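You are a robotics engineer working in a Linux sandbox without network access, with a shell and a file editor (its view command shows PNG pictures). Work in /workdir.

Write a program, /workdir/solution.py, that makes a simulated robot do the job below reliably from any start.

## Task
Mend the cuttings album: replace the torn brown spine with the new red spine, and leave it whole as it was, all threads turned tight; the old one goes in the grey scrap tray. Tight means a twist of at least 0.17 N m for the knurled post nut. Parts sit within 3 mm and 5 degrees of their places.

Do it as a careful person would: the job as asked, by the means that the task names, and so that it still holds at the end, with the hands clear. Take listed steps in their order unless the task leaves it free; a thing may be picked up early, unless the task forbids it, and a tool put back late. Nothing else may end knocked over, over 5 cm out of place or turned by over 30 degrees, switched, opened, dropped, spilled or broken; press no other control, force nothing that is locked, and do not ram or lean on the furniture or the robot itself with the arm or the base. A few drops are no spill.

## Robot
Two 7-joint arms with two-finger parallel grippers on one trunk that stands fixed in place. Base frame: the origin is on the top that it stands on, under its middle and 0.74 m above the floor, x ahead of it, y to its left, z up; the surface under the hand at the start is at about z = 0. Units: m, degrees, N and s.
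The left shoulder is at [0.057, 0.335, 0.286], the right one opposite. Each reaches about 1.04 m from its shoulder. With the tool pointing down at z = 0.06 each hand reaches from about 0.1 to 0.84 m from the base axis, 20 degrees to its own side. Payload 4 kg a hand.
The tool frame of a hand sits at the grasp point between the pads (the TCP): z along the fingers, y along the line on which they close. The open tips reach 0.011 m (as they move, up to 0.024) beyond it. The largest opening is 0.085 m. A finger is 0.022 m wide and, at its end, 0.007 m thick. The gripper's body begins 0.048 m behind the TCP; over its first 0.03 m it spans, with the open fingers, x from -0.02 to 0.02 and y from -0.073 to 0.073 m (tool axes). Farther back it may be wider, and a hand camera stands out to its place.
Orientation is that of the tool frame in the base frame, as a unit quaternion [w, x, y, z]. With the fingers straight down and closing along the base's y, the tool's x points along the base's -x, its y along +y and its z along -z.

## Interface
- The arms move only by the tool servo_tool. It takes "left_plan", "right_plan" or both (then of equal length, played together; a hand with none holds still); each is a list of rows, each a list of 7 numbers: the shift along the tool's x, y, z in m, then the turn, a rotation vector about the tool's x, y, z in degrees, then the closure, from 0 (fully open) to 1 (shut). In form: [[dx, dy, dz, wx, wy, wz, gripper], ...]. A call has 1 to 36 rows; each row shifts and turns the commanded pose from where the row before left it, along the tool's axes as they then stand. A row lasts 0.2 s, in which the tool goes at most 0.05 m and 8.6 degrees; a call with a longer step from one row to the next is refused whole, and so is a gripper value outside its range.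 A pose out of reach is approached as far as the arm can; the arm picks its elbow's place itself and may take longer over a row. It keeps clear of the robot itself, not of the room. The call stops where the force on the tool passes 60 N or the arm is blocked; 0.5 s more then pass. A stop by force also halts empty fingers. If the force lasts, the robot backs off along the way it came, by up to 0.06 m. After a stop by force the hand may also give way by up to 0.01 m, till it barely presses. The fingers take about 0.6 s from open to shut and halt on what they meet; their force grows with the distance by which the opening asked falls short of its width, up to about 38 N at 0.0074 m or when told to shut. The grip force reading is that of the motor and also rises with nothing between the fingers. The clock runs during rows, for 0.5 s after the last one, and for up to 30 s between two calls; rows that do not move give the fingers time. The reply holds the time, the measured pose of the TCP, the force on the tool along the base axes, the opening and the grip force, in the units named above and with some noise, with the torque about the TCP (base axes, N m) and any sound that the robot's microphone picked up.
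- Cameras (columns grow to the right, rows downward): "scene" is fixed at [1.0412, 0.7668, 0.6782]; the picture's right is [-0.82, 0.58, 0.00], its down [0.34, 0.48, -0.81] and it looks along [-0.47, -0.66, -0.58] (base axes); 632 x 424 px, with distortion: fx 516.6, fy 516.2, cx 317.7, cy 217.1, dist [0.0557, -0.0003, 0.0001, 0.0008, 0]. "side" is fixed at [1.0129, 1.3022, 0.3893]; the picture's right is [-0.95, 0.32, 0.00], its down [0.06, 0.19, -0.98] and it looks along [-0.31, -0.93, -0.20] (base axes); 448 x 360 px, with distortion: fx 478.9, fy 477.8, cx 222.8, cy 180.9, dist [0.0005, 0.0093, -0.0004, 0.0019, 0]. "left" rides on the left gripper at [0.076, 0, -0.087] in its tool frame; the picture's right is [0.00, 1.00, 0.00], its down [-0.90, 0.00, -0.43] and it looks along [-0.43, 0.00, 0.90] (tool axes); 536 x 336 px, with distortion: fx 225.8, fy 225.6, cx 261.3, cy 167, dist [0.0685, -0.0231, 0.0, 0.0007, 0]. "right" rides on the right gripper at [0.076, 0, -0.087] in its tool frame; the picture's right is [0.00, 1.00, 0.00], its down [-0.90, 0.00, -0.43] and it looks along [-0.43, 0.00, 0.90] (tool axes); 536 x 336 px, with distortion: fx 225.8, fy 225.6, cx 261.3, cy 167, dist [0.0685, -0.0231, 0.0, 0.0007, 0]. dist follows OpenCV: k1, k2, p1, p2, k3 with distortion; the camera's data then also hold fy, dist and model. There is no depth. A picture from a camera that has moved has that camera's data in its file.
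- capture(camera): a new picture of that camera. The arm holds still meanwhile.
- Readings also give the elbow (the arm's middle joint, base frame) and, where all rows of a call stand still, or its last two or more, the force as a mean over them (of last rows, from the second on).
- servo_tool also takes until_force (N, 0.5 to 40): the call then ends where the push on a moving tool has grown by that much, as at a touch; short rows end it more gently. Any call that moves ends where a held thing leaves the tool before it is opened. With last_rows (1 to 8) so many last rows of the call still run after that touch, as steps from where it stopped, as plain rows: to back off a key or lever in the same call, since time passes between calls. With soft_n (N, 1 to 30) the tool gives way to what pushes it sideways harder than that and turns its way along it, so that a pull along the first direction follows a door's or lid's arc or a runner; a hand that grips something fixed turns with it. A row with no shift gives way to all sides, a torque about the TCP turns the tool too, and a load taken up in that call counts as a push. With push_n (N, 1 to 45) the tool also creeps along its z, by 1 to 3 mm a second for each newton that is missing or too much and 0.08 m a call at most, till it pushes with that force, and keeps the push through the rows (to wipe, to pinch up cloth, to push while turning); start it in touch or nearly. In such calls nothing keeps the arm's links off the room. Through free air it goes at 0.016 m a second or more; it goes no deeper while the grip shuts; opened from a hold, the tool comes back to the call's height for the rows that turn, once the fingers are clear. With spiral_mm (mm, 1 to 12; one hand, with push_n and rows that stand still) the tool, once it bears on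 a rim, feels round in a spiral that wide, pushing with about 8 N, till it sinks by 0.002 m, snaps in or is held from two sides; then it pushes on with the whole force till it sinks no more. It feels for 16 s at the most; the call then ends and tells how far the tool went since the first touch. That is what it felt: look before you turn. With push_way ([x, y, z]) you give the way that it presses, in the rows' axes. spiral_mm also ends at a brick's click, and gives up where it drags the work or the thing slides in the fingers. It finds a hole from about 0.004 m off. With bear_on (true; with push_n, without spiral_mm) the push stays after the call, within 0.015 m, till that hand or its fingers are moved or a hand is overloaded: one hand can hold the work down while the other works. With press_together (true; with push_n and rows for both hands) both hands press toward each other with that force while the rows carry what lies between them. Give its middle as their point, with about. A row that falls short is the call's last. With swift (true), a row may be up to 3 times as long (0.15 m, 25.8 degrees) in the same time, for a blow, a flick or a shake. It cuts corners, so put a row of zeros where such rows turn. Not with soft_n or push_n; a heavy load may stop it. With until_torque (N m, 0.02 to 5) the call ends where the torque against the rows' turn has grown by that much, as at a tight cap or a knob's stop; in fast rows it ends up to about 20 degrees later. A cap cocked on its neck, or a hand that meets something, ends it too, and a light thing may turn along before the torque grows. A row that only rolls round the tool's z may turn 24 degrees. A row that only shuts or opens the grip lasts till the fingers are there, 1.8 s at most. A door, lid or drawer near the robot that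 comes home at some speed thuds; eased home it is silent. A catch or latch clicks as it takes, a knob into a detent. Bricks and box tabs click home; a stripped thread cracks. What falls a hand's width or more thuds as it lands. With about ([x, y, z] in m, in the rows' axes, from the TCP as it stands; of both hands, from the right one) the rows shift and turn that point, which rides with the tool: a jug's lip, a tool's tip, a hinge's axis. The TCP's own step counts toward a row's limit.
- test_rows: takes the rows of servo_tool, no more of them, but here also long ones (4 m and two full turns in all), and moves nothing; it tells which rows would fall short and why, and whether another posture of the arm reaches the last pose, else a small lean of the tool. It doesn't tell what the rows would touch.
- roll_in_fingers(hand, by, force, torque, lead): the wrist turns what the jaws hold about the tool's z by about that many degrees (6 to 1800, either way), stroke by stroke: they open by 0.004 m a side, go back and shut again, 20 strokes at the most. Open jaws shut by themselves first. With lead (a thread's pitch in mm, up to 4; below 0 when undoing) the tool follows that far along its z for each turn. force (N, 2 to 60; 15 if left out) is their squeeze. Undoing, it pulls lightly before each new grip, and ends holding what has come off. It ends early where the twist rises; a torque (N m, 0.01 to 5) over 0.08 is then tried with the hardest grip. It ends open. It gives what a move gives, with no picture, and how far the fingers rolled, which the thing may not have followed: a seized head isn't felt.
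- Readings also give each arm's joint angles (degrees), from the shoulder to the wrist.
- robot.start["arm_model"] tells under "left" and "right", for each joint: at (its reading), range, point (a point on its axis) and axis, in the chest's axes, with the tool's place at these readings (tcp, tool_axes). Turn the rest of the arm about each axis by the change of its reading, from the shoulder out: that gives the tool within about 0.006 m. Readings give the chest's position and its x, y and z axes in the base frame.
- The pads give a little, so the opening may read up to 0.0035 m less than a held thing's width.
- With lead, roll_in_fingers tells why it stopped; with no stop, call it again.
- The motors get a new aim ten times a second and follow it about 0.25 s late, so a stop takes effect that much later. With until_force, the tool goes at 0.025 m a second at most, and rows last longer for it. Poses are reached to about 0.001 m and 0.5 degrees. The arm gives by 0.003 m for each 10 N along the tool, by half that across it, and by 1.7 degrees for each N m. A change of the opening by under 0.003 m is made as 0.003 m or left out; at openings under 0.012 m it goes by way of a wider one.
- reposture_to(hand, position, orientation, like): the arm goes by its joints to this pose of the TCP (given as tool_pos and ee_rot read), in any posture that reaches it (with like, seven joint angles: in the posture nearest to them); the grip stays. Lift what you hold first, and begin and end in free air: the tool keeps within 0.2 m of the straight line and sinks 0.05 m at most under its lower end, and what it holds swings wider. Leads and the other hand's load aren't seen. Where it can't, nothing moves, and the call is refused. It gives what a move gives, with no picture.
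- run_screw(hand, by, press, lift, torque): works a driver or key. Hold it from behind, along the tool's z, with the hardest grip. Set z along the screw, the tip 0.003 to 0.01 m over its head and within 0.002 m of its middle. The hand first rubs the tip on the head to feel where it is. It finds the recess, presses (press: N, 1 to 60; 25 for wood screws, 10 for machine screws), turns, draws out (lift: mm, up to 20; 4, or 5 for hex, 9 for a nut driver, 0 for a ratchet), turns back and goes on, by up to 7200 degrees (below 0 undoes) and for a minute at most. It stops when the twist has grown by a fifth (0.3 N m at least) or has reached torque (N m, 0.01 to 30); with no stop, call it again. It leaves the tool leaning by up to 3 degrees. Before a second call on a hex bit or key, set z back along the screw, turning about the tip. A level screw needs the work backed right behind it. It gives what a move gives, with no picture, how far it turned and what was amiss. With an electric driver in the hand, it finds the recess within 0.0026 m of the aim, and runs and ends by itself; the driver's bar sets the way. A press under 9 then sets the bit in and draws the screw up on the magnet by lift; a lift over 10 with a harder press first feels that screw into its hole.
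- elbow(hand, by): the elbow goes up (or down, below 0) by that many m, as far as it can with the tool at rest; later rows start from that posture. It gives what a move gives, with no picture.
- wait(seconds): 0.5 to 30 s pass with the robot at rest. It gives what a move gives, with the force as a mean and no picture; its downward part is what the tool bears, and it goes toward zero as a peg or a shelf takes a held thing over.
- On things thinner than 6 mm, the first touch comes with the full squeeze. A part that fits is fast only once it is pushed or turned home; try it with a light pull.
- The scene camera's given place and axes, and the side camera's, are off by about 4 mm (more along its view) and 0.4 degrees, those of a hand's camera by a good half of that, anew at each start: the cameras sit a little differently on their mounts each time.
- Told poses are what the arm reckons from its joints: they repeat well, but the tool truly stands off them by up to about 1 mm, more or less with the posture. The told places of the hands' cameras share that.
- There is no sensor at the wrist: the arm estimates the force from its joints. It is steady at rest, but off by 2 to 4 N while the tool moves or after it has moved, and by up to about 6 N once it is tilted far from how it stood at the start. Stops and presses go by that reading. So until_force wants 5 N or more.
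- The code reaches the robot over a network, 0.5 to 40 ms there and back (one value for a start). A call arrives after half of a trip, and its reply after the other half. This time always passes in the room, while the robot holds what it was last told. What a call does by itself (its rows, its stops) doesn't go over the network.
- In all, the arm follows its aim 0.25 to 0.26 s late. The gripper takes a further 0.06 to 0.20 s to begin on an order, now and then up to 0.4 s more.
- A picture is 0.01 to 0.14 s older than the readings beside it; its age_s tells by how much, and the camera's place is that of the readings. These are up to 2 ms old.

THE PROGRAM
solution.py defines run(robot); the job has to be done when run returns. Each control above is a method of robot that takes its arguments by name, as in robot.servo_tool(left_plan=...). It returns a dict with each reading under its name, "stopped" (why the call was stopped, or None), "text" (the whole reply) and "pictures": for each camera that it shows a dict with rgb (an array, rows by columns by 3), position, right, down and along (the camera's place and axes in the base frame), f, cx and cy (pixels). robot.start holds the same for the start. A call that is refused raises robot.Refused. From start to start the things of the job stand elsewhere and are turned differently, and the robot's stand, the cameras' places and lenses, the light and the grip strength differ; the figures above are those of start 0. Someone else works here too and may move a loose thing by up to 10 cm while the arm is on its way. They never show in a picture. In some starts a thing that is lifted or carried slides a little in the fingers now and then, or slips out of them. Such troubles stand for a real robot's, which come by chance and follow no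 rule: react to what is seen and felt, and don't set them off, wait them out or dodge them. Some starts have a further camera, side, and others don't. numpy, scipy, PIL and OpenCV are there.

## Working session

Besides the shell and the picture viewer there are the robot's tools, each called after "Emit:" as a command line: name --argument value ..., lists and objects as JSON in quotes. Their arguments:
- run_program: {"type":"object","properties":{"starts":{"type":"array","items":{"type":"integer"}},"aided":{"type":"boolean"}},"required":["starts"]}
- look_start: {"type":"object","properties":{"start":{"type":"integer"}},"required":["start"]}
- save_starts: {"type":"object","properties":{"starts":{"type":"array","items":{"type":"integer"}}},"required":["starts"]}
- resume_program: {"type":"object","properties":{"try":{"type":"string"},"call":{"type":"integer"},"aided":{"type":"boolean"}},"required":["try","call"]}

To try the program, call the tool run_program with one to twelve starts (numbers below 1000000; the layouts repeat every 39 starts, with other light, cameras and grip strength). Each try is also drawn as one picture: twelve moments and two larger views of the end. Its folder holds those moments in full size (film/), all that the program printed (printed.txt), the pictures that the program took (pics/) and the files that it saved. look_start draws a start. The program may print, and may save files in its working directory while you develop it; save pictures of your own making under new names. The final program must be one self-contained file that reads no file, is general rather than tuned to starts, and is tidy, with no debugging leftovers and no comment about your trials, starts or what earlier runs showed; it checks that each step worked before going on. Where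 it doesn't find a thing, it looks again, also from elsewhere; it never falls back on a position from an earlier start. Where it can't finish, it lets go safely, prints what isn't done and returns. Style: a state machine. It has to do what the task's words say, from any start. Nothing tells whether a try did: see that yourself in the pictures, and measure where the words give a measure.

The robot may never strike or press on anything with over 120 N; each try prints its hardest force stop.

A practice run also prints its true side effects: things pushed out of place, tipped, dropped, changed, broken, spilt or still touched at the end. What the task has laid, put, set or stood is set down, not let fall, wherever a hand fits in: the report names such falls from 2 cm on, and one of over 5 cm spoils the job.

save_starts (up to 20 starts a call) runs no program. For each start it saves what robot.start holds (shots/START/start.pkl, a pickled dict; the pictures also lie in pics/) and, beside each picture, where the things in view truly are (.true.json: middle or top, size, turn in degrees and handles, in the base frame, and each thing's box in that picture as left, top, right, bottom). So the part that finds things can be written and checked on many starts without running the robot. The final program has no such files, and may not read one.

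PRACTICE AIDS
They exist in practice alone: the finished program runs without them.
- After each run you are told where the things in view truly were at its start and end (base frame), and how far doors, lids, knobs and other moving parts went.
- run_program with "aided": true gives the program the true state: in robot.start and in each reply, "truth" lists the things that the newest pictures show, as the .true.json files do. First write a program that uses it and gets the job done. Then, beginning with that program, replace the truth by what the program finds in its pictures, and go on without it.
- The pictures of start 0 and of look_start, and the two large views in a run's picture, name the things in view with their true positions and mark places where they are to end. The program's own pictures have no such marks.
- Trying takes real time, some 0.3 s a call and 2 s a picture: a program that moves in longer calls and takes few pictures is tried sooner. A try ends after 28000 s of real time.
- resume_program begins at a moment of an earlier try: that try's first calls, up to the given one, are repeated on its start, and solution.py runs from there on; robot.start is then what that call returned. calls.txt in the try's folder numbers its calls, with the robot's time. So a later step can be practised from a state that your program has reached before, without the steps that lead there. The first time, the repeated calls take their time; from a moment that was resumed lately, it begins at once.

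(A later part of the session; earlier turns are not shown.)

```bash
cd /workdir && cat src/f_things.py src/g_hands.py
```

```text
# ---------------------------------------------------------------- things

GOOD_FIT = 0.6
WORK_RADIUS = 0.62
FLOORS = (0.0, COVER_TOP, 0.040, 0.046, POST_TOP)  # the table, the cover, the spine, the strip and the posts
CROSS = ((0, 0), (1, 0), (-1, 0), (0, 1), (0, -1))
ON_A_STAND, ON_ITS_EDGES = shift(0, 0.002, 0.041) @ spin(X, 8), shift(0, 0.011, 0.018) @ spin(X, -33)
SPINE_RESTS = [ON_A_STAND, ON_ITS_EDGES, shift(y=-0.002) @ spin(X, 180),
               shift(0, -0.017, 0.024) @ spin(X, 90), shift(0, 0.017, 0.020) @ spin(X, -90)]


class Thing:
    """Something on the table. Its pose rides with its carrier: the album, an arm, or nothing.

    rests are the ways in which it may lie, seen from the middle of its footprint;
    seat and park are its place on the posts and its place while the album is apart;
    seized is how it sat in the fingers when they last closed on it.
    """

    def __init__(self, name, shape, rests=None, colour=None, top=None, seat=None, park=None):
        self.name, self.shape, self.seat, self.park = name, shape, seat, park
        self.rests = rests or [shift(z=hold.height) @ inverse(hold.top) for hold in shape.holds]
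        self.colour, self.top = colour or shape.material, top or shape.height
        self.carrier, self.local, self.seized = None, np.eye(4), None
        self.where, self.hold = "unknown", shape.holds[0]

    @property
    def pose(self):
        return self.carrier.pose @ self.local if self.carrier else self.local

    @property
    def footprint(self):
        """The level pose on the table under the thing's middle."""
        return shift(*self.pose[:2, 3]) @ spin(Z, heading(self.pose)) @ shift(y=self.shape.middle)

    @property
    def overturned(self):
        return self.hold is not self.shape.holds[0]

    @property
    def standing(self):
        return self.where == "loose" and abs(self.pose[2, 0]) > 0.9

    @property
    def skew(self):
        """By how many degrees a flat part was rolled against the fingers when they closed on it."""
        return slope(self.seized) if self.shape in (BAR, STRIP) else 0.0

    def grasp(self, flip=0, lean=0, along=0.0, skew=0):
        """The fingers may stand up to skew degrees out of square to a sloping part; to a steep spine they have to."""
        fall = 0.0 if self.overturned else slope(self.pose)
        if self.rests is SPINE_RESTS:
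            return self.hold.grasp(flip, lean, along, np.interp(fall, [15, 35, 42, 54], [0, 20, 20, 34]))
        return self.hold.grasp(flip, lean, along, np.clip(fall, -skew, skew))

    def put(self, pose, carrier=None, where=None):
        self.carrier, self.local = carrier, inverse(carrier.pose) @ pose if carrier else pose
        self.where = where or self.where
        if self.where != "hand":
            upright, holds = pose[2, 2] > (0.47 if pose[2, 1] < 0 else 0.7), self.shape.holds
            self.hold = holds[0] if upright else max(holds, key=lambda hold: (pose @ hold.top)[2, 2])

    def spread(self, along, across, up, lean, yaw):
        """The doubt about a pose, without the ways in which this thing cannot vary."""
        if self.shape is NUT:
            return [along, across, min(up, 0.003), min(lean, 3), min(lean, 3), 0]
        if self.seat is None:
            return [along, across, 0.0005, 0, 0, yaw]
        return [along, across, up, lean, min(lean, 4), yaw]


class Eyes:
    """Keeps track of where the things are."""

    def __init__(self, cell):
        self.cell, self.arm, self.work_area = cell, None, None
        # Parts that lie on the cover shift the middle of what shows of it.
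        rests = [shift(y=y - ALBUM.middle) for y in (0, 0.014, -0.014, 0.028, -0.028, 0.042)]
        self.album = Thing("album", ALBUM, rests, "green", COVER_TOP)
        self.tray = Thing("scrap tray", TRAY, [shift()], top=0.02)
        self.nuts = [Thing("post nut", NUT, seat=shift(side * POST_X, 0, 0.064), park=shift(side * 0.085, 0.096, 0.042))
                     for side in (1, -1)]
        self.bar = Thing("clamp bar", BAR, seat=shift(z=0.054), park=shift(0, 0.131, 0.040))
        self.strip = Thing("packing strip", STRIP, seat=shift(z=0.046), park=shift(0, 0.062, 0.038))
        # A spine is parked the wrong way round, its flange on the tops of the posts and its wall on the cover.
        perch = shift(0.02, 0, POST_TOP) @ spin(Z, 180) @ spin(X, 4) @ shift(0, -0.007, 0.008)
        self.old, self.new = (Thing(f"{colour} spine", shape, SPINE_RESTS, colour, 0.028, shift(z=0.040), perch)
                              for colour, shape in (("brown", BROWN_SPINE), ("red", RED_SPINE)))
        self.parts = [*self.nuts, self.bar, self.strip, self.old, self.new]
        for part in self.parts[:-1]:
            part.carrier, part.local, part.where = self.album, part.seat, "seat"

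    def use(self, arm):
        """Let one arm work, with the other out of its way."""
        if arm is not self.arm:
            next(other for other in self.cell.arms if other is not arm).park()
            self.arm = arm

    def others(self, thing):
        return [other for other in (self.album, self.tray, *self.parts)
                if other is not thing and other.where not in ("unknown", "lost")]

    def fit(self, thing, views, guess, spread, slide=0.0, reach=12):
        others = [(other.shape, guess @ other.local if other.carrier is thing else other.pose)
                  for other in self.others(thing)]
        slide *= thing.shape is not NUT
        return measure(views, thing.shape, guess, thing.spread(*spread), slide, others, reach)

    def possible(self, thing, pose):
        """A part can lie neither where its twin does nor inside the album or the table."""
        points, (low, high) = apply(inverse(self.album.pose) @ pose, thing.shape.points), np.array(ALBUM.boxes[-1])
        buried = np.all((points > low + (0.006, 0.006, -0.01)) & (points < high - (0.006, 0.006, 0.002)), 1)
        apart = all(gap(pose, other.pose)[0] > 0.015 for other in self.others(thing) if other.shape is thing.shape)
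        return thing.seat is None or apart and buried.mean() < 0.1 and points[:, 2].min() > -0.009

    def best_fit(self, thing, views, guesses, *doubt, least=GOOD_FIT, enough=0.9):
        """Fit from one guess after another until one scores enough; returns the best pose, or None."""
        best = None
        for guess in guesses:
            pose, score = self.fit(thing, views, guess, *doubt)
            if score > least and self.possible(thing, pose):
                best, least = pose, score + 0.02
                if score > enough:
                    break
        return best

    def over_album(self, pose):
        x, y, _ = apply(inverse(self.album.pose), pose[:3, 3])
        return abs(x) < 0.125 and -0.03 < y < 0.155

    def note(self, thing, pose):
        """Record a thing's measured pose, if there is one, and what lying there means."""
        if pose is None:
            return False
        if thing.seat is None:
            thing.put(at_height(pose, 0), None, "loose")
            return True
        if thing.shape in (BAR, STRIP) and pose[2, 2] < 0:  # their two faces look alike
            pose = pose @ shift(z=-thing.shape.thickness) @ spin(X, 180)
        pose = shift(z=max(0.0, -0.001 - apply(pose, thing.shape.points)[:, 2].min())) @ pose  # not into the table
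        seat = self.album.pose @ thing.seat
        x, y, z = apply(inverse(seat), pose[:3, 3])
        aside, above, askew = (0.004, 0.01, 180) if thing.shape is NUT else (0.006, 0.004, 4)
        square = abs(wrap(heading(pose) + half_turn(pose, seat) - heading(seat))) < askew
        if np.hypot(x, y) < aside and -0.005 < z < above and square and tilt(pose) < 25:
            thing.put(seat, self.album, "tight" if thing.where == "tight" else "seat")
        elif self.over_album(pose) and pose[2, 3] > COVER_TOP:
            thing.put(pose, self.album, "park" if gap(self.album.pose @ thing.park, pose)[0] < 0.006 else "loose")
        else:
            ends = apply(pose, thing.shape.centre + np.outer([0.5, -0.5], X * thing.shape.length))
            inside = np.all(np.abs(apply(inverse(self.tray.pose), ends)) < (0.148, 0.038, 0.033))
            thing.put(pose, None, "tray" if inside else "loose")
        return True

    def track(self, thing, views):
        """Measure a lying thing where it is thought to be; returns whether it is there."""
        doubt = (0.003, 0.003, 0.001, 2, 1.5) if thing.where in ("loose", "tray") else (0.003, 0.003, 0.0005, 0, 1.5)
        guesses = [thing.pose @ shift(0.005 * x, 0.005 * y) for x, y in CROSS]
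        slide = 0.008 * (thing.seat is not None)
        return self.note(thing, self.best_fit(thing, views, guesses, doubt, slide, 9, enough=0.8))

    def track_held(self, part, view):
        """Measure how a part sits in the fingers, where it may have slid or tipped; returns whether it shows."""
        if part.shape is NUT:  # too little of it shows to tell its height, so trust the grasp
            guesses = [part.carrier.pose @ part.seized @ shift(z=-slid) for slid in (0, 0.003, 0.006)]
            doubt = (0.001, 0.001, 0.001, 0, 0)
        else:
            moves = [shift(), shift(z=-0.005), shift(z=0.005), *(spin(Y, pitch) for pitch in (3, -3, 7, -7, 14, -14))]
            if part is self.new and tilt(part.pose) < 10:
                moves.insert(1, shift(y=2 * part.shape.middle) @ spin(Z, 180))
            guesses = [part.pose @ move for move in moves]
            doubt = (0.004, 0.001, 0.003, 6 if part.shape.height > 0.02 else 3, 0.7)
        pose = self.best_fit(part, [view], guesses, doubt, 0.012, 9, least=0.5)
        if pose is not None:
            part.put(pose, part.carrier)
        return pose is not None

    def guesses(self, thing, views, place):
        """Poses near a place at which to try the thing: on the posts, on the table, or wholly or half on something."""
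        near = thing.seat is not None and gap(place, self.album.footprint)[0] < 0.25
        if thing is self.album:
            yield thing.pose
        elif near and thing.where != "unknown":
            seat = self.album.pose @ thing.seat
            yield from (seat, at_height(seat, POST_TOP + thing.shape.thickness), self.album.pose @ thing.park)
        floors = [(0.0, [0])] + [(height, [0]) for height in (COVER_TOP, 0.046, POST_TOP) if near]
        if thing.seat is not None and thing.shape is not NUT:
            floors += [(COVER_TOP, [0])] * (not near) + [(COVER_TOP / 2, [9, -9])]
        bare = [view.without(other for other in self.others(thing) if other.colour == thing.colour) for view in views]
        for floor, pitches in floors:
            shown = bare if floor <= COVER_TOP else views
            for spot in patches(shown, thing.shape, thing.colour, floor + thing.top, place[:2, 3], 0.16, 2):
                turns = [0, 180] if thing.rests is SPINE_RESTS else [half_turn(spot, place)]
                if thing.shape is NUT:
                    turns = [heading(place) - heading(spot)]
                if floor <= COVER_TOP or self.over_album(spot):
                    for yaw, pitch, rest in itertools.product(turns, pitches, thing.rests):
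                        yield at_height(spot, floor) @ spin(Z, yaw) @ spin(Y, pitch) @ rest

    def identify(self, thing, views, place):
        """Find a thing in close views of a place, however it lies; returns whether it is there."""
        views = [view.without(other for other in self.others(thing) if other.shape is thing.shape) for view in views]
        pose = self.best_fit(thing, views, self.guesses(thing, views, place), (0.01, 0.008, 0.008, 12, 4), 0.024)
        if pose is not None and thing.shape in (BAR, STRIP) and tilt(pose) < 25:
            # Their roll and height hardly show, so lying flat on something is preferred.
            tops = [top for top in np.add(FLOORS, thing.shape.thickness) if abs(top - pose[2, 3]) < 0.005]
            guesses = [shift(*pose[:2, 3], top) @ spin(Z, heading(pose)) for top in tops] + [pose]
            pose = self.best_fit(thing, views, guesses, (0.003, 0.003, 0.0005, 0, 1), 0.008, 6, least=0.5, enough=1)
        return self.note(thing, pose)

    def look_over(self, place, heights=(0.20, 0.14)):
        """Pictures of a place from the arm that reaches it best, across it and then along it."""
        def viewpoint(arm, height, yaws, drawn_back=(0,)):
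            back = height * unit(np.subtract(IDLE[arm.side][:2], place[:2, 3]))
            poses = [(share, shift(*share * back) @ at_height(place, height) @ spin(Z, yaw) @ FINGERS_DOWN @ shift(x))
                     for share in drawn_back for yaw in yaws for x in (0.01, -0.03)]
            return min(poses, key=lambda entry: 4 * entry[0] + arm.strain(arm.nearer(entry[1])))[1]

        self.use(min(self.cell.arms,
                     key=lambda arm: arm.strain(viewpoint(arm, 0.06, (0, 180))) + (arm is not self.arm)))
        views = []
        for height, yaws in zip(heights, ((90, -90), (0, 180))):
            self.arm.travel(self.arm.nearer(viewpoint(self.arm, height, yaws, (0, 0.25, 0.5, 0.75))))
            views.append(self.arm.look())
        return views

    def examine(self, thing, place):
        """Take a close look at a place; returns whether the thing is there."""
        return self.identify(thing, self.look_over(place), place)

    def overview(self):
        """Pictures from the fixed camera and from both hands as they stand."""
        return [View(self.cell.picture("scene")), *(arm.look() for arm in self.cell.arms)]

    def sightings(self, thing, views, middle, radius):
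        """Places round a point that show the thing's colour and size and are safe to go to, likeliest first."""
        stands = [np.zeros(2), *(arm.shoulder[:2] for arm in self.cell.arms)]
        spots = patches(views, thing.shape, thing.colour, thing.top, middle, radius, 6, quorum=2)
        return [at_height(spot, 0) @ spin(Z, half_turn(spot, thing.pose)) for spot in spots
                if 0.1 < np.linalg.norm(spot[:2, 3] - stands, axis=1).min() < 0.8]

    def sight(self, thing, views, middle, radius):
        """Place a thing roughly, at its likeliest sighting."""
        spots = self.sightings(thing, views, middle, radius)
        if not spots:
            raise Trouble(f"the {thing.name} is nowhere to be seen")
        thing.put(spots[0] @ thing.rests[0])

    def find(self, thing):
        """Look for a thing where it was last seen, then all over the work area from higher up."""
        place = thing.footprint
        for _ in range(3):
            if not self.examine(thing, place):
                break
            if gap(place, thing.footprint)[0] < 0.05:
                return
            place = thing.footprint
        views = self.look_over(place, (HIGH, HIGH))
        self.arm.park()
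        spots = self.sightings(thing, views + self.overview(), self.work_area, WORK_RADIUS)
        for spot in sorted(spots, key=lambda spot: gap(spot, place)[0]):
            if self.identify(thing, self.look_over(spot, (HIGH, HIGH)), spot) and self.examine(thing, thing.footprint):
< truncated lines 265-402 >
...:
                    return grasp
                arm.move(hover, 0.01)
        raise Trouble(f"the fingers do not get down round the {part.name}")

    def drag(self, part, grasp):
        """Pull a part away from what it lies against, with the shut fingers pressed on its top."""
        arm, top = self.arm, part.pose @ part.hold.top
        self.blocked[part].clear()
        moves = [shift(*side * 0.02 * grasp[:3, 1]) for side in (1, -1)]
        moved = part.pose @ min(moves, key=lambda move: self.crowding(part, move @ grasp))
        way = (moved - part.pose)[:3, 3] * (1, 1, 0)
        tool = frame(top[:3, 3] + 0.15 * way + tip_reach(0) * Z, plumb(part.pose @ grasp)[:3, :3])
        arm.grip(0)
        arm.travel(at_height(tool, HOVER))
        arm.settle(at_height(tool, HOVER))
        if arm.feel(shift(z=-0.005) @ tool) < 0.01:
            arm.move(shift(*way) @ arm.pose, 0.003, push_n=8)
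            part.put(moved, part.carrier)
        arm.move(at_height(arm.pose, HOVER), 0.01)
        arm.grip(0.04)

    def descend(self, part, grasp):
        """Lower the open fingers to a grasp, narrowing them if they meet something; returns whether they got there."""
        arm, tool, roll = self.arm, part.pose @ grasp, part.hold.roll(grasp)
        span, across = part.hold.span(roll), tool[:3, 1]
        slack = part.hold.depth * 0.6 if part.overturned else 0.0015 + 0.006 * abs(across[2])
        way = unit(Z - across * across[2]) * (part.hold.depth + 0.01 + 0.03 * abs(across[2]))  # in the pads' plane
        arm.grip(span + 0.0115)
        if arm.move(shift(*way) @ tool, 0.005, until_force=12) or arm.pressing:
            return False
        arm.settle(shift(*way) @ tool)
        deeper = 0.003 * (roll > 1)  # closing on a slope wedges the fingers upwards
        if arm.feel(shift(z=-deeper) @ tool) < deeper + slack:
            return True
        arm.grip(span + 0.005)
        return arm.feel(shift(z=-deeper) @ tool, 10) < deeper + slack

    def seize(self, part, grasp):
        """Close the fingers on a part that they stand round."""
        arm, self.source, span = self.arm, part.pose, part.hold.span(part.hold.roll(grasp))
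        squared, along = arm.pose @ inverse(grasp), unit(np.cross(arm.pose[:3, 1], Z))
        lag = (self.source - squared)[:3, 3]  # the pads centre and square the part, but move it neither along nor up
        part.put(shift(*along * (along @ lag) + Z * lag[2]) @ squared, arm, "hand")
        arm.load, part.seized = part, part.local
        arm.grip(part.hold.width - 0.008)
        if arm.opening > span + 0.0015:
            self.blocked[part].append(grasp)
            self.release(self.source, None, "lost")
            raise Trouble(f"the fingers do not close on the {part.name}")
        self.blocked[part].clear()

    def lift(self, part, grasp):
        """Take a part, raise it to carrying height and see how it sits in the fingers."""
        arm, start, where = self.arm, self.arm.pose, part.where
        self.seize(part, grasp)
        self.hoist()
        arm.move(arm.nearer(self.tool_for(carried(part, part.pose))), 0.01)
        view = arm.look()
        caught = where == "seat" and not self.eyes.track(self.album, [view]) and arm.reading("contact_force")[2] < -4.5
        if caught or not (self.eyes.track_held(part, view) or where == "seat"):
            arm.move(shift(z=0.01) @ start, 0.01, until_force=10)
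            arm.feel(start, 10)
            self.release(self.source, None, "lost")
            raise Trouble(f"the {part.name} does not come up as it should")
        if abs(part.skew) > 5:
            raise Trouble(f"the {part.name} has to be laid flat first")

    def hoist(self):
        """Draw the held part straight up until it clears the posts. An arm that was pressing falls short at first."""
        arm, part = self.arm, self.arm.load
        goal = shift(z=CARRY + part.hold.depth - (part.pose @ part.hold.top)[2, 3]) @ arm.pose
        for _ in range(3):
            if arm.pose[2, 3] > goal[2, 3] - 0.003 or arm.move(goal, 0.002, until_force=15):
                break
        if arm.pose[2, 3] < goal[2, 3] - 0.01 or part.shape is NUT and arm.reading("contact_force")[2] < -7:
            raise Trouble(f"the {part.name} does not come free")

    def pick(self, part, goals, turning=0):
        self.lift(part, self.approach(part, goals, turning))

    def tool_for(self, pose):
        """Where the tool has to be for the held part to be at this pose."""
        return pose @ inverse(self.arm.load.local)

    def carry(self, pose):
        """Bring the held part to a pose, at carrying height unless it is nearly there."""
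        part, goal = self.arm.load, self.arm.nearer(self.tool_for(pose))
        far = np.linalg.norm(goal[:2, 3] - self.arm.pose[:2, 3]) > 0.012
        self.arm.travel(goal, far * self.tool_for(carried(part, pose))[2, 3])

    def align(self, place, tolerance):
        """Hold the part at a place over the album, measuring both in the same picture."""
        arm, part = self.arm, self.arm.load
        ends = np.outer([1, -1], X * min(POST_X, part.shape.length / 2))
        for _ in range(5):
            self.carry(self.album.pose @ place)
            arm.settle(self.tool_for(self.album.pose @ place))
            if arm.pressing:
                raise Trouble(f"the {part.name} has caught on something")
            view = arm.look()
            self.eyes.track_held(part, view)
            seen = self.eyes.follow(self.album, view)
            miss = np.abs(apply(part.pose, ends) - apply(self.album.pose @ place, ends))[:, :2].max()
            if seen and miss < tolerance:
                return
        if not seen or miss > 0.004:
            raise Trouble(f"the {part.name} cannot be lined up with the album")

    def lower(self, place, slack):
        """Lower the held part until it bears; returns whether that is within slack of the place."""
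        goal = self.tool_for(shift(z=-0.004) @ place)
        return self.arm.feel(goal) < 0.004 + slack or self.arm.feel(goal, 11) < 0.004 + slack

    def release(self, pose, carrier, where, away=None):
        """Open the fingers on a part that lies at this pose and draw the hand away, upwards as a rule."""
        arm, part = self.arm, self.arm.load
        arm.load = None
        arm.grip(arm.opening + 0.012)
        part.put(pose, carrier, where)
        way = max(0.05, 0.11 - arm.pose[2, 3]) * Z if away is None else away
        arm.move(arm.nearer(shift(*way) @ arm.pose), 0.015)
        if away is None and tilt(arm.pose @ FINGERS_DOWN) > 10:
            arm.swing(arm.nearer(plumb(arm.pose)))

    def park(self):
        """Lay the held part in its waiting place on the album, or back where it lay if it is an overturned spine."""
        part, place = self.arm.load, self.arm.load.park
        if part.overturned and part.rests is SPINE_RESTS:
            self.carry(shift(z=0.008) @ self.source)
            self.lower(self.source, 0.005)
            return self.release(part.pose, None, "lost")
        askew = abs(part.skew) > 5
        if askew:  # it is set on its lower edge, leaning so far that it will sink flat
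            edge = shift(0, -np.sign(part.skew) * part.shape.width / 2, -part.shape.thickness)
            place = place @ edge @ spin(X, np.clip(part.skew, -58, 58)) @ inverse(edge)
        self.align(carried(part, place), 0.003)
        self.carry(shift(z=0.008) @ self.album.pose @ place)
        if not self.lower(self.album.pose @ place, 0.005):
            raise Trouble(f"something is in the way of the {part.name}")
        self.release(self.album.pose @ part.park, self.album, "lost" if askew else "park")

    def second_grip(self, spine, pose):
        """The strain, arm and grasp with which a spine that stands at this pose is best taken by its flange."""
        grasp = shift(z=-0.002) @ spine.shape.holds[0].grasp(90 - 90 * np.sign(pose[2, 0]), 45)
        ways = [(arm.strain(pose @ grasp) + arm.strain(pose @ grasp @ BACK_OFF) + (arm is not self.arm)
                 + min(arm.strain(self.album.pose @ place @ grasp) for place in (spine.park, spine.seat)), arm, grasp)
                for arm in self.eyes.cell.arms]
        return min(ways, key=lambda way: way[0])

    def stand_up(self):
        """Stand the held, overturned spine on its end between the posts."""
        album, spine, arm = self.album, self.arm.load, self.arm
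        end = np.sign(inverse(spine.local)[:3, :3] @ -Z)[0]  # the end that the hand leans towards goes up
        stands = [album.pose @ shift(0, 0.012, COVER_TOP + spine.shape.length / 2) @ spin(Z, yaw) @ spin(Y, -90 * end)
                  @ shift(*-spine.shape.centre) for yaw in range(0, 360, 10)]
        stand = min(stands, key=lambda pose: self.second_grip(spine, pose)[0]
                    + arm.strain(self.tool_for(pose)) + arm.strain(self.tool_for(pose) @ BACK_OFF))
        self.carry(shift(z=CARRY - COVER_TOP) @ stand)
        self.eyes.track_held(spine, arm.look())
        arm.settle(self.tool_for(shift(z=0.008) @ stand))
        if not self.lower(stand, 0.005):
            raise Trouble(f"the {spine.name} cannot be stood on the album")
        self.release(stand, album, "loose", arm.pose[:3, :3] @ BACK_OFF[:3, 3])

    def take_standing(self, spine):
        """Take a spine that stands on its end, from the side that belongs on top."""
        self.arm.travel(self.arm.nearer(at_height(self.arm.pose, HIGH)))
        _, arm, grasp = self.second_grip(spine, spine.pose)
        self.eyes.use(arm)
        arm.grip(0.07)
        arm.travel(arm.nearer(spine.pose @ grasp @ BACK_OFF), HIGH)
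        self.eyes.track(spine, [arm.look()])
        arm.move(spine.pose @ grasp, 0.01)
        arm.settle(spine.pose @ grasp)
        spine.hold = spine.shape.holds[0]
        self.seize(spine, grasp)
        arm.move(shift(z=CARRY - COVER_TOP) @ arm.pose, 0.01)

    def thread(self, seat):
        """Lower the held part over the posts, down to its seat."""
        part = self.arm.load
        above = at_height(seat, POST_TOP + part.shape.thickness + 0.006)
        if part.shape.height > 0.02:
            self.align(carried(part, seat), 0.003)
        for x, y in ((0, 0), *CROSS):
            self.align(above, 0.0006)
            aside = shift(0.0012 * x, 0.0012 * y)
            self.arm.settle(self.tool_for(self.album.pose @ aside @ above))
            if self.lower(self.album.pose @ aside @ seat, 0.0045):
                return
            self.hoist()
        raise Trouble(f"the {part.name} does not go over the posts")

    def take_off(self, part):
        """Move a part from the posts to its waiting place."""
        if part.where == "park":
            return
        grasp = self.approach(part, lambda: [self.album.pose @ part.park], -(part.shape is NUT))
        if part.shape is NUT and part.where == "seat":
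            self.unscrew(part)
        self.lift(part, grasp)
        self.park()
        self.eyes.confirm(part)

    def put_on(self, part):
        """Move a flat part onto the posts."""
        if part.where == "seat":
            return
        self.pick(part, lambda: [self.album.pose @ part.seat])
        self.thread(part.seat)
        self.release(self.album.pose @ part.seat, self.album, "seat")
        self.eyes.confirm(part)

    def turn_nut(self, nut, degrees, **options):
        """One run of strokes; returns why it stopped, or else leaves the tool's axis on the post for the next."""
        arm = self.arm
        rolled, stopped = arm.roll(degrees, lead=np.copysign(1000 * LEAD, degrees), **options)
        self.turned[nut] += rolled
        if "nothing" in stopped:
            nut.where = "lost"
            raise Trouble("there is no nut between the fingers")
        if not stopped:
            top = NUT_START - LEAD * np.clip(self.turned[nut], 0, LEAST_TURN) / 360
            tool = at_height(nut.pose, top) @ nut.grasp()
            arm.settle(plumb(frame((*tool[:2, 3], min(tool[2, 3], arm.pose[2, 3])), arm.pose[:3, :3])))
        return stopped

    def unscrew(self, nut):
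        """Undo a nut until it hangs in the fingers."""
        if not any("come off" in self.turn_nut(nut, -1800, force=25) for _ in range(6)):
            raise Trouble("a nut does not come off its post")
        nut.put(at_height(nut.pose, NUT_START), self.album)
        self.turned[nut] = 0

    def set_on_post(self, nut):
        """Stand the held nut on its post. Where it touches tells whether it sat in the fingers as it seemed to."""
        arm, above = self.arm, at_height(nut.seat, NUT_START + 0.007)
        for _ in range(4):
            self.align(above, 0.0006)
            arm.settle(self.tool_for(self.album.pose @ above))
            arm.feel(self.tool_for(shift(z=-0.011) @ self.album.pose @ above))
            if abs(nut.pose[2, 3] - NUT_START) > 0.003:
                nut.seized = nut.local = inverse(arm.pose) @ at_height(arm.pose @ nut.seized, NUT_START)
            elif arm.steady():
                return
            self.hoist()
        raise Trouble("a nut does not come to rest on its post")

    def screw_on(self, nut):
        """Start a nut on its post and turn it tight."""
        if nut.where == "seat":
            self.approach(nut, lambda: [nut.pose], 1)
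        else:
            self.pick(nut, lambda: [self.album.pose @ nut.seat], 1)
            if abs(nut.local[0, 3]) > 0.003:  # too far off the tool's axis to be turned
                self.park()
                self.pick(nut, lambda: [self.album.pose @ nut.seat], 1)
            self.set_on_post(nut)
            self.arm.load, self.turned[nut] = None, 0
            nut.put(self.album.pose @ nut.seat, self.album, "seat")
        stops = (self.turn_nut(nut, degrees, force=15, torque=0.35) for degrees in (300, 1800, 1800, 1800, 1800))
        if not any("rose to the torque" in stopped or "too hard" in stopped for stopped in stops):
            nut.where = "lost"
            raise Trouble("a nut does not catch its thread")
        self.arm.grip(0.04)
        self.arm.move(self.arm.nearer(shift(z=0.04) @ self.arm.pose), 0.015)
        if self.turned[nut] < LEAST_TURN:
            self.take_off(nut)
            raise Trouble("a nut went on askew")
        nut.where = "tight"
        self.eyes.confirm(nut)

    def let_go(self):
        """After trouble: lay down what is held, open the fingers and lift the hand."""
        arm, part = self.arm, self.arm.load
        if arm.holding:
            try:
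                self.hoist()
                return self.park()
            except Trouble:
                if arm.holding:
                    arm.feel(shift(z=-part.pose[2, 3]) @ arm.pose)
        if part:
            self.release(part.pose, None, "lost")
        else:
            arm.grip(max(arm.asked, min(arm.opening + 0.01, 0.04)))
            arm.move(arm.nearer(at_height(arm.pose, max(arm.pose[2, 3], 0.12))), 0.01)
```

```bash
cd /workdir && cat src/h_job.py
```

```text
# ---------------------------------------------------------------- the job

class State(enum.Enum):
    SURVEY = "finding the album, the new spine and the tray"
    UNDO_NUTS = "taking the post nuts off"
    LIFT_BAR = "taking the clamp bar off"
    LIFT_STRIP = "taking the packing strip off"
    SCRAP_OLD = "putting the brown spine in the tray"
    FIT_SPINE = "fitting the red spine"
    FIT_STRIP = "putting the packing strip back"
    FIT_BAR = "putting the clamp bar back"
    DO_UP_NUTS = "turning the post nuts tight"
    INSPECT = "checking the finished album"
    RECOVER = "clearing the hand after trouble"
    GIVE_UP = "leaving the rest undone"
    DONE = "done"


class Job:
    """The state machine: each state does one step, checks it and names the next."""

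    ATTEMPTS = 8

    def __init__(self, robot):
        self.cell = Cell(robot)
        self.eyes = Eyes(self.cell)
        self.hands = Hands(self.eyes)
        self.failed, self.failures = State.SURVEY, collections.Counter()

    def run(self):
        state = State.SURVEY
        while state is not State.DONE:
            try:
                state = getattr(self, state.name.lower())()
            except Trouble as trouble:
                print(f"Trouble while {state.value}: {trouble}.")
                if state is State.GIVE_UP:
                    return
                if state is not State.RECOVER:
                    self.failed = State.DO_UP_NUTS if state is State.INSPECT else state
                self.failures[self.failed] += 1
                state = State.RECOVER if self.failures[self.failed] <= self.ATTEMPTS else State.GIVE_UP

    def survey(self):
        eyes = self.eyes
        for arm in self.cell.arms:
            arm.untangle()
            if self.failures:
                arm.park()
        views = eyes.overview()
        eyes.sight(eyes.album, views, (0.4, 0), 0.65)
        for arm in self.cell.arms[::-1]:
            eyes.calibrate(arm)
        views += eyes.look_over(eyes.album.footprint, (HIGH, HIGH))
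        eyes.sight(eyes.new, views, eyes.album.pose[:2, 3], 0.55)
        eyes.work_area = (eyes.album.pose[:2, 3] + eyes.new.pose[:2, 3]) / 2
        eyes.sight(eyes.tray, views, eyes.work_area, WORK_RADIUS)
        return State.UNDO_NUTS

    def undo_nuts(self):
        for nut in self.eyes.nuts:
            self.hands.take_off(nut)
        return State.LIFT_BAR

    def lift_bar(self):
        self.hands.take_off(self.eyes.bar)
        return State.LIFT_STRIP

    def lift_strip(self):
        self.hands.take_off(self.eyes.strip)
        return State.SCRAP_OLD

    def scrap_old(self):
        eyes, hands, old, tray = self.eyes, self.hands, self.eyes.old, self.eyes.tray

        def places():
            level = inverse(old.hold.top)
            inside = shift(0, 0.002 - apply(level, old.shape.centre)[1], 0.004 + old.hold.height) @ level
            both = [tray.pose @ spin(Z, yaw) @ inside for yaw in (0, 180)]
            return sorted(both, key=lambda place: abs(wrap(heading(place) - heading(old.pose))))

        if old.where == "tray":
            return State.FIT_SPINE
        eyes.find(tray)
        hands.pick(old, places)
        arm = hands.arm
        place = min(places(), key=lambda place: arm.strain(hands.tool_for(place)) + gap(place, old.pose)[1] / 60)
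        place = inverse(tray.pose) @ place
        short = 0.1 * np.sign(apply(inverse(tray.pose), old.pose[:3, 3])[0])
        for _ in range(3):
            beside = [carried(old, tray.pose @ shift(short, y) @ place) for y in (0.04, -0.04)]
            hands.carry(min(beside, key=lambda pose: arm.strain(hands.tool_for(pose))))
            view, expected = arm.look(), tray.pose
            eyes.track_held(old, view)
            if eyes.follow(tray, view) and gap(expected, tray.pose)[0] < 0.012:
                break
        else:
            raise Trouble("the tray does not stay where it was seen")
        hands.carry(carried(old, tray.pose @ place))
        hands.carry(shift(z=0.03) @ tray.pose @ place)
        if not hands.lower(tray.pose @ place, 0.008):
            raise Trouble("the brown spine does not go into the tray")
        settling = np.eye(4) if old.overturned else shift(0, -0.008, -0.034) @ ON_ITS_EDGES
        hands.release(tray.pose @ place @ settling, None, "tray")
        eyes.confirm(old)
        return State.FIT_SPINE

    def fit_spine(self):
        hands, new, album = self.hands, self.eyes.new, self.eyes.album
        if new.where == "seat":
            return State.FIT_STRIP
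        if new.where == "unknown":
            self.eyes.find(new)
        parked, steep = new.where == "park", abs(new.pose[2, 1]) > 0.35
        places = [new.seat] if parked else [new.park, new.seat] if steep else [new.seat, new.park]
        if new.standing:
            hands.take_standing(new)
        else:
            hands.pick(new, lambda: [album.pose @ place for place in places])
        if new.overturned:
            hands.stand_up()
            return State.FIT_SPINE
        to_seat, to_park = (hands.arm.strain(hands.tool_for(carried(new, album.pose @ place)))
                            for place in (new.seat, new.park))
        askew = abs(new.local[2, 1]) > 0.1 or abs(new.local[2, 0]) > 0.5
        if not parked and to_park < to_seat + 10 and (askew or to_seat > to_park + 10):
            hands.park()
            return State.FIT_SPINE
        hands.thread(new.seat @ spin(X, -1.5))
        hands.release(album.pose @ new.seat, album, "seat")
        self.eyes.confirm(new)
        return State.FIT_STRIP

    def fit_strip(self):
        self.hands.put_on(self.eyes.strip)
        return State.FIT_BAR

    def fit_bar(self):
        self.hands.put_on(self.eyes.bar)
        return State.DO_UP_NUTS

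    def do_up_nuts(self):
        for nut in self.eyes.nuts:
            if nut.where != "tight":
                self.hands.screw_on(nut)
        return State.INSPECT

    def inspect(self):
        eyes = self.eyes
        eyes.find(eyes.album)
        for nut in eyes.nuts:
            eyes.confirm(nut)
        for arm in self.cell.arms:
            arm.park()
        print("The album is mended.")
        return State.DONE

    def free_hand(self):
        if self.eyes.arm:
            try:
                self.hands.let_go()
            finally:
                self.eyes.arm.untangle()

    def recover(self):
        eyes = self.eyes
        self.free_hand()
        if self.failed is not State.SURVEY and not eyes.new.standing:
            eyes.find(eyes.album)
            for part in eyes.parts:
                if part.where == "lost":
                    eyes.find(part)
        return self.failed

    def give_up(self):
        steps = list(State)
        undone = steps[steps.index(self.failed):steps.index(State.RECOVER)]
        print("Not done: " + "; ".join(step.value for step in undone) + ".")
        self.free_hand()
        for arm in self.cell.arms:
            arm.park()
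        return State.DONE


def run(robot):
    Job(robot).run()
```

```bash
cd /workdir && sed -n 258,311p src/f_things.py && sed -n 1,95p src/g_hands.py
```

```text
                return
            place = thing.footprint
        views = self.look_over(place, (HIGH, HIGH))
        self.arm.park()
        spots = self.sightings(thing, views + self.overview(), self.work_area, WORK_RADIUS)
        for spot in sorted(spots, key=lambda spot: gap(spot, place)[0]):
            if self.identify(thing, self.look_over(spot, (HIGH, HIGH)), spot) and self.examine(thing, thing.footprint):
                return
        thing.where = "lost"
        raise Trouble(f"the {thing.name} is nowhere to be seen")

    def follow(self, thing, view):
        """Keep up with the album or the tray without moving a full hand; returns whether it was measured closely."""
        if self.track(thing, [view]) or self.identify(thing, [view], thing.footprint):
            return True
        self.sight(thing, self.overview(), thing.footprint[:2, 3], 0.15)
        return False

    def confirm(self, part):
        """Look at a part that was laid down; only seeing it elsewhere counts against the touch."""
        views, where = [self.arm.look()], part.where
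        if part.carrier:
            self.track(self.album, views)
        if not self.track(part, views) or part.where != where:
            self.examine(part, part.footprint)
        if part.where != where:
            raise Trouble(f"the {part.name} is not where it was laid")

    def calibrate(self, arm):
        """Measure the album, and with it how this arm's camera sits, from four sides."""
        self.use(arm)
        middle = self.album.footprint[:2, 3]
        views, sense = [], np.copysign(1, arm.wound)
        for twist, height in ((115, 0.18), (40, 0.125), (-35, 0.17), (-110, 0.12)):
            arm.travel(arm.nearer(arm.upright((*middle, height), twist * sense)))
            views.append(arm.look())
        fits = [(0.0, None, None)]
        for spot in patches(views, ALBUM, "green", COVER_TOP, middle, 0.16, 1):
            for yaw in (0, 180):
                self.album.put(at_height(spot, 0) @ spin(Z, yaw) @ self.album.rests[0])
                others = [(other.shape, other.pose) for other in self.others(self.album)]
                for view in views:
                    view.mount = np.eye(4)
                self.album.put(fit_edges(views, ALBUM, self.album.pose, [0.01, 0.01, 0, 0, 0, 3],
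                                         [12, 12, 8, 4, 3, 2, 2], others, [0.003, 0.003, 0.004, 0.3, 0.3, 0.3]))
                worst = min(support([view], ALBUM, self.album.pose, others) for view in views)
                bar = self.fit(self.bar, views, self.bar.pose, (0.002, 0.002, 0.001, 0, 0.5), reach=6)[1]
                fits.append((min(worst, bar + 0.25), self.album.pose, views[0].mount))
        score, pose, mount = max(fits, key=lambda fit: fit[0])
        if score:
            self.album.put(pose, where="loose")
        if score < GOOD_FIT:
            raise Trouble("the album does not show clearly")
        arm.mount = mount


# ---------------------------------------------------------------- handling

CARRY = 0.072  # height of a carried part's lowest edge, a little over the posts
HOVER = 0.095  # tool height at which the finger tips clear the whole album
BACK_OFF = shift(z=-0.07)  # from a grasp to where the fingers are clear of a standing spine
NUT_START = 0.069  # height of a nut's top as it meets its thread
LEAD = 0.001  # of the posts' thread
FULL_TURN, LEAST_TURN = 1800, 1400  # degrees from a nut's start to its seat; tight much sooner, it has gone on askew


def carried(part, pose):
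    """The part's pose when it is carried level over this place."""
    top = pose @ part.hold.top
    return shift(*top[:2, 3], CARRY + part.hold.height) @ spin(Z, heading(top)) @ inverse(part.hold.top)


class Hands:
    """Picks parts up and lays them down."""

    def __init__(self, eyes):
        self.eyes, self.album, self.source = eyes, eyes.album, None
        self.blocked, self.turned = collections.defaultdict(list), dict.fromkeys(eyes.nuts, FULL_TURN)

    @property
    def arm(self):
        return self.eyes.arm

    def choices(self, part):
        """The turns, leans, offsets and skews with which a part may be taken."""
        if part.shape is NUT:
            return itertools.product(range(0, 360, 15), [0], [0] if part.where == "seat" else [0, 0.004, -0.004], [0])
        leans = (0, 6, -6, 12, -12, 18, -18) if part.shape.height > 0.02 else (0, 6, -6)
        if part is self.eyes.new and part.overturned:
            leans = [45]
        skews = (0, 25) if part.shape in (BAR, STRIP) and abs(slope(part.pose)) > 10 else [0]
        return itertools.product((0, 180), leans, (0, 0.02, -0.02, 0.04, -0.04, 0.06, -0.06), skews)

    def crowding(self, part, grasp):
        """How likely the fingers are to meet something on their way down to a grasp."""
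        span, tool = part.hold.span(part.hold.roll(grasp)), part.pose @ grasp
        across = np.outer((1, -1), span / 2 + np.linspace(0.002, 0.012, 5)).ravel()
        tips = apply(tool, list(itertools.product((-0.012, 0, 0.012), across, [tip_reach(span + 0.008)])))
        count = sum(behind(tips, tool[:3, 3] + Z, other.shape, other.pose).sum() for other in self.eyes.others(part))
        tried = sum(max(0, 1 - gap(old, grasp)[0] / 0.04 - abs(wrap(2 * (heading(old) - heading(grasp)))) / 120)
                    for old in self.blocked[part])
        return 4 * np.sqrt(count) + 9 * tried

    def plan(self, part, goals, turning):
        """The arm and grasp that best suit taking a part to one of the goals, the first for choice.

        turning is 1 or -1 where the wrist needs room to do a nut up or to undo it.
        """
        if part.overturned and part is not self.eyes.old:
            goals = [part.pose]
        options = []
        for flip, lean, along, skew in self.choices(part):
            grasp = part.grasp(flip, lean, along, skew)
            awkward = self.crowding(part, grasp) + (abs(lean) + skew) / 5 + 16 * abs(along) / part.shape.length
            for arm in self.eyes.cell.arms:
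                ways = [sum(arm.strain(pose @ grasp) for pose in (goal, carried(part, goal))) + 6 * rank
                        for rank, goal in enumerate(goals)]
                cost = (min(ways) + sum(arm.strain(pose @ grasp) for pose in (part.pose, carried(part, part.pose)))
                        + abs(turning) * abs(arm.twist(part.pose @ grasp) + 30 * turning) / 60)
                options.append((cost + awkward + 0.6 * (arm is not self.arm), arm, (flip, lean, along, skew)))
        return min(options, key=lambda option: option[0])[1:]

    def approach(self, part, goals, turning=0):
        """Bring open fingers down round a part, after a look at it; returns the grasp."""
        eyes, sure = self.eyes, False
        for _ in range(8):
            (arm, choice), expected = self.plan(part, goals(), turning), part.pose
            eyes.use(arm)
            tool = expected @ part.grasp(*choice)
            hover = arm.nearer(at_height(tool, max(tool[2, 3] + 0.05, HOVER)))
            arm.travel(hover)
            views = [arm.look()]
            if part.carrier is self.album and not eyes.track(self.album, views):
                eyes.find(self.album)
            elif part.where != "seat" and not eyes.track(part, views) and not sure:
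                eyes.find(part)
                sure = gap(expected, part.pose)[0] < 0.004  # it lies still, and merely shows badly from the grasp
            elif gap(expected, part.pose)[0] < 0.012:
                grasp, expected = part.grasp(*choice), part.pose
                if part.where == "loose" and self.blocked[part] and self.crowding(part, grasp) > 6:
                    self.drag(part, part.grasp(choice[0]))
                elif not self.descend(part, grasp):
                    self.blocked[part].append(grasp)
                elif part.where != "seat" or (eyes.track(self.album, [arm.look()])
                                              and gap(expected, part.pose)[0] < 0.003):
                    return grasp
                arm.move(hover, 0.01)
        raise Trouble(f"the fingers do not get down round the {part.name}")
```

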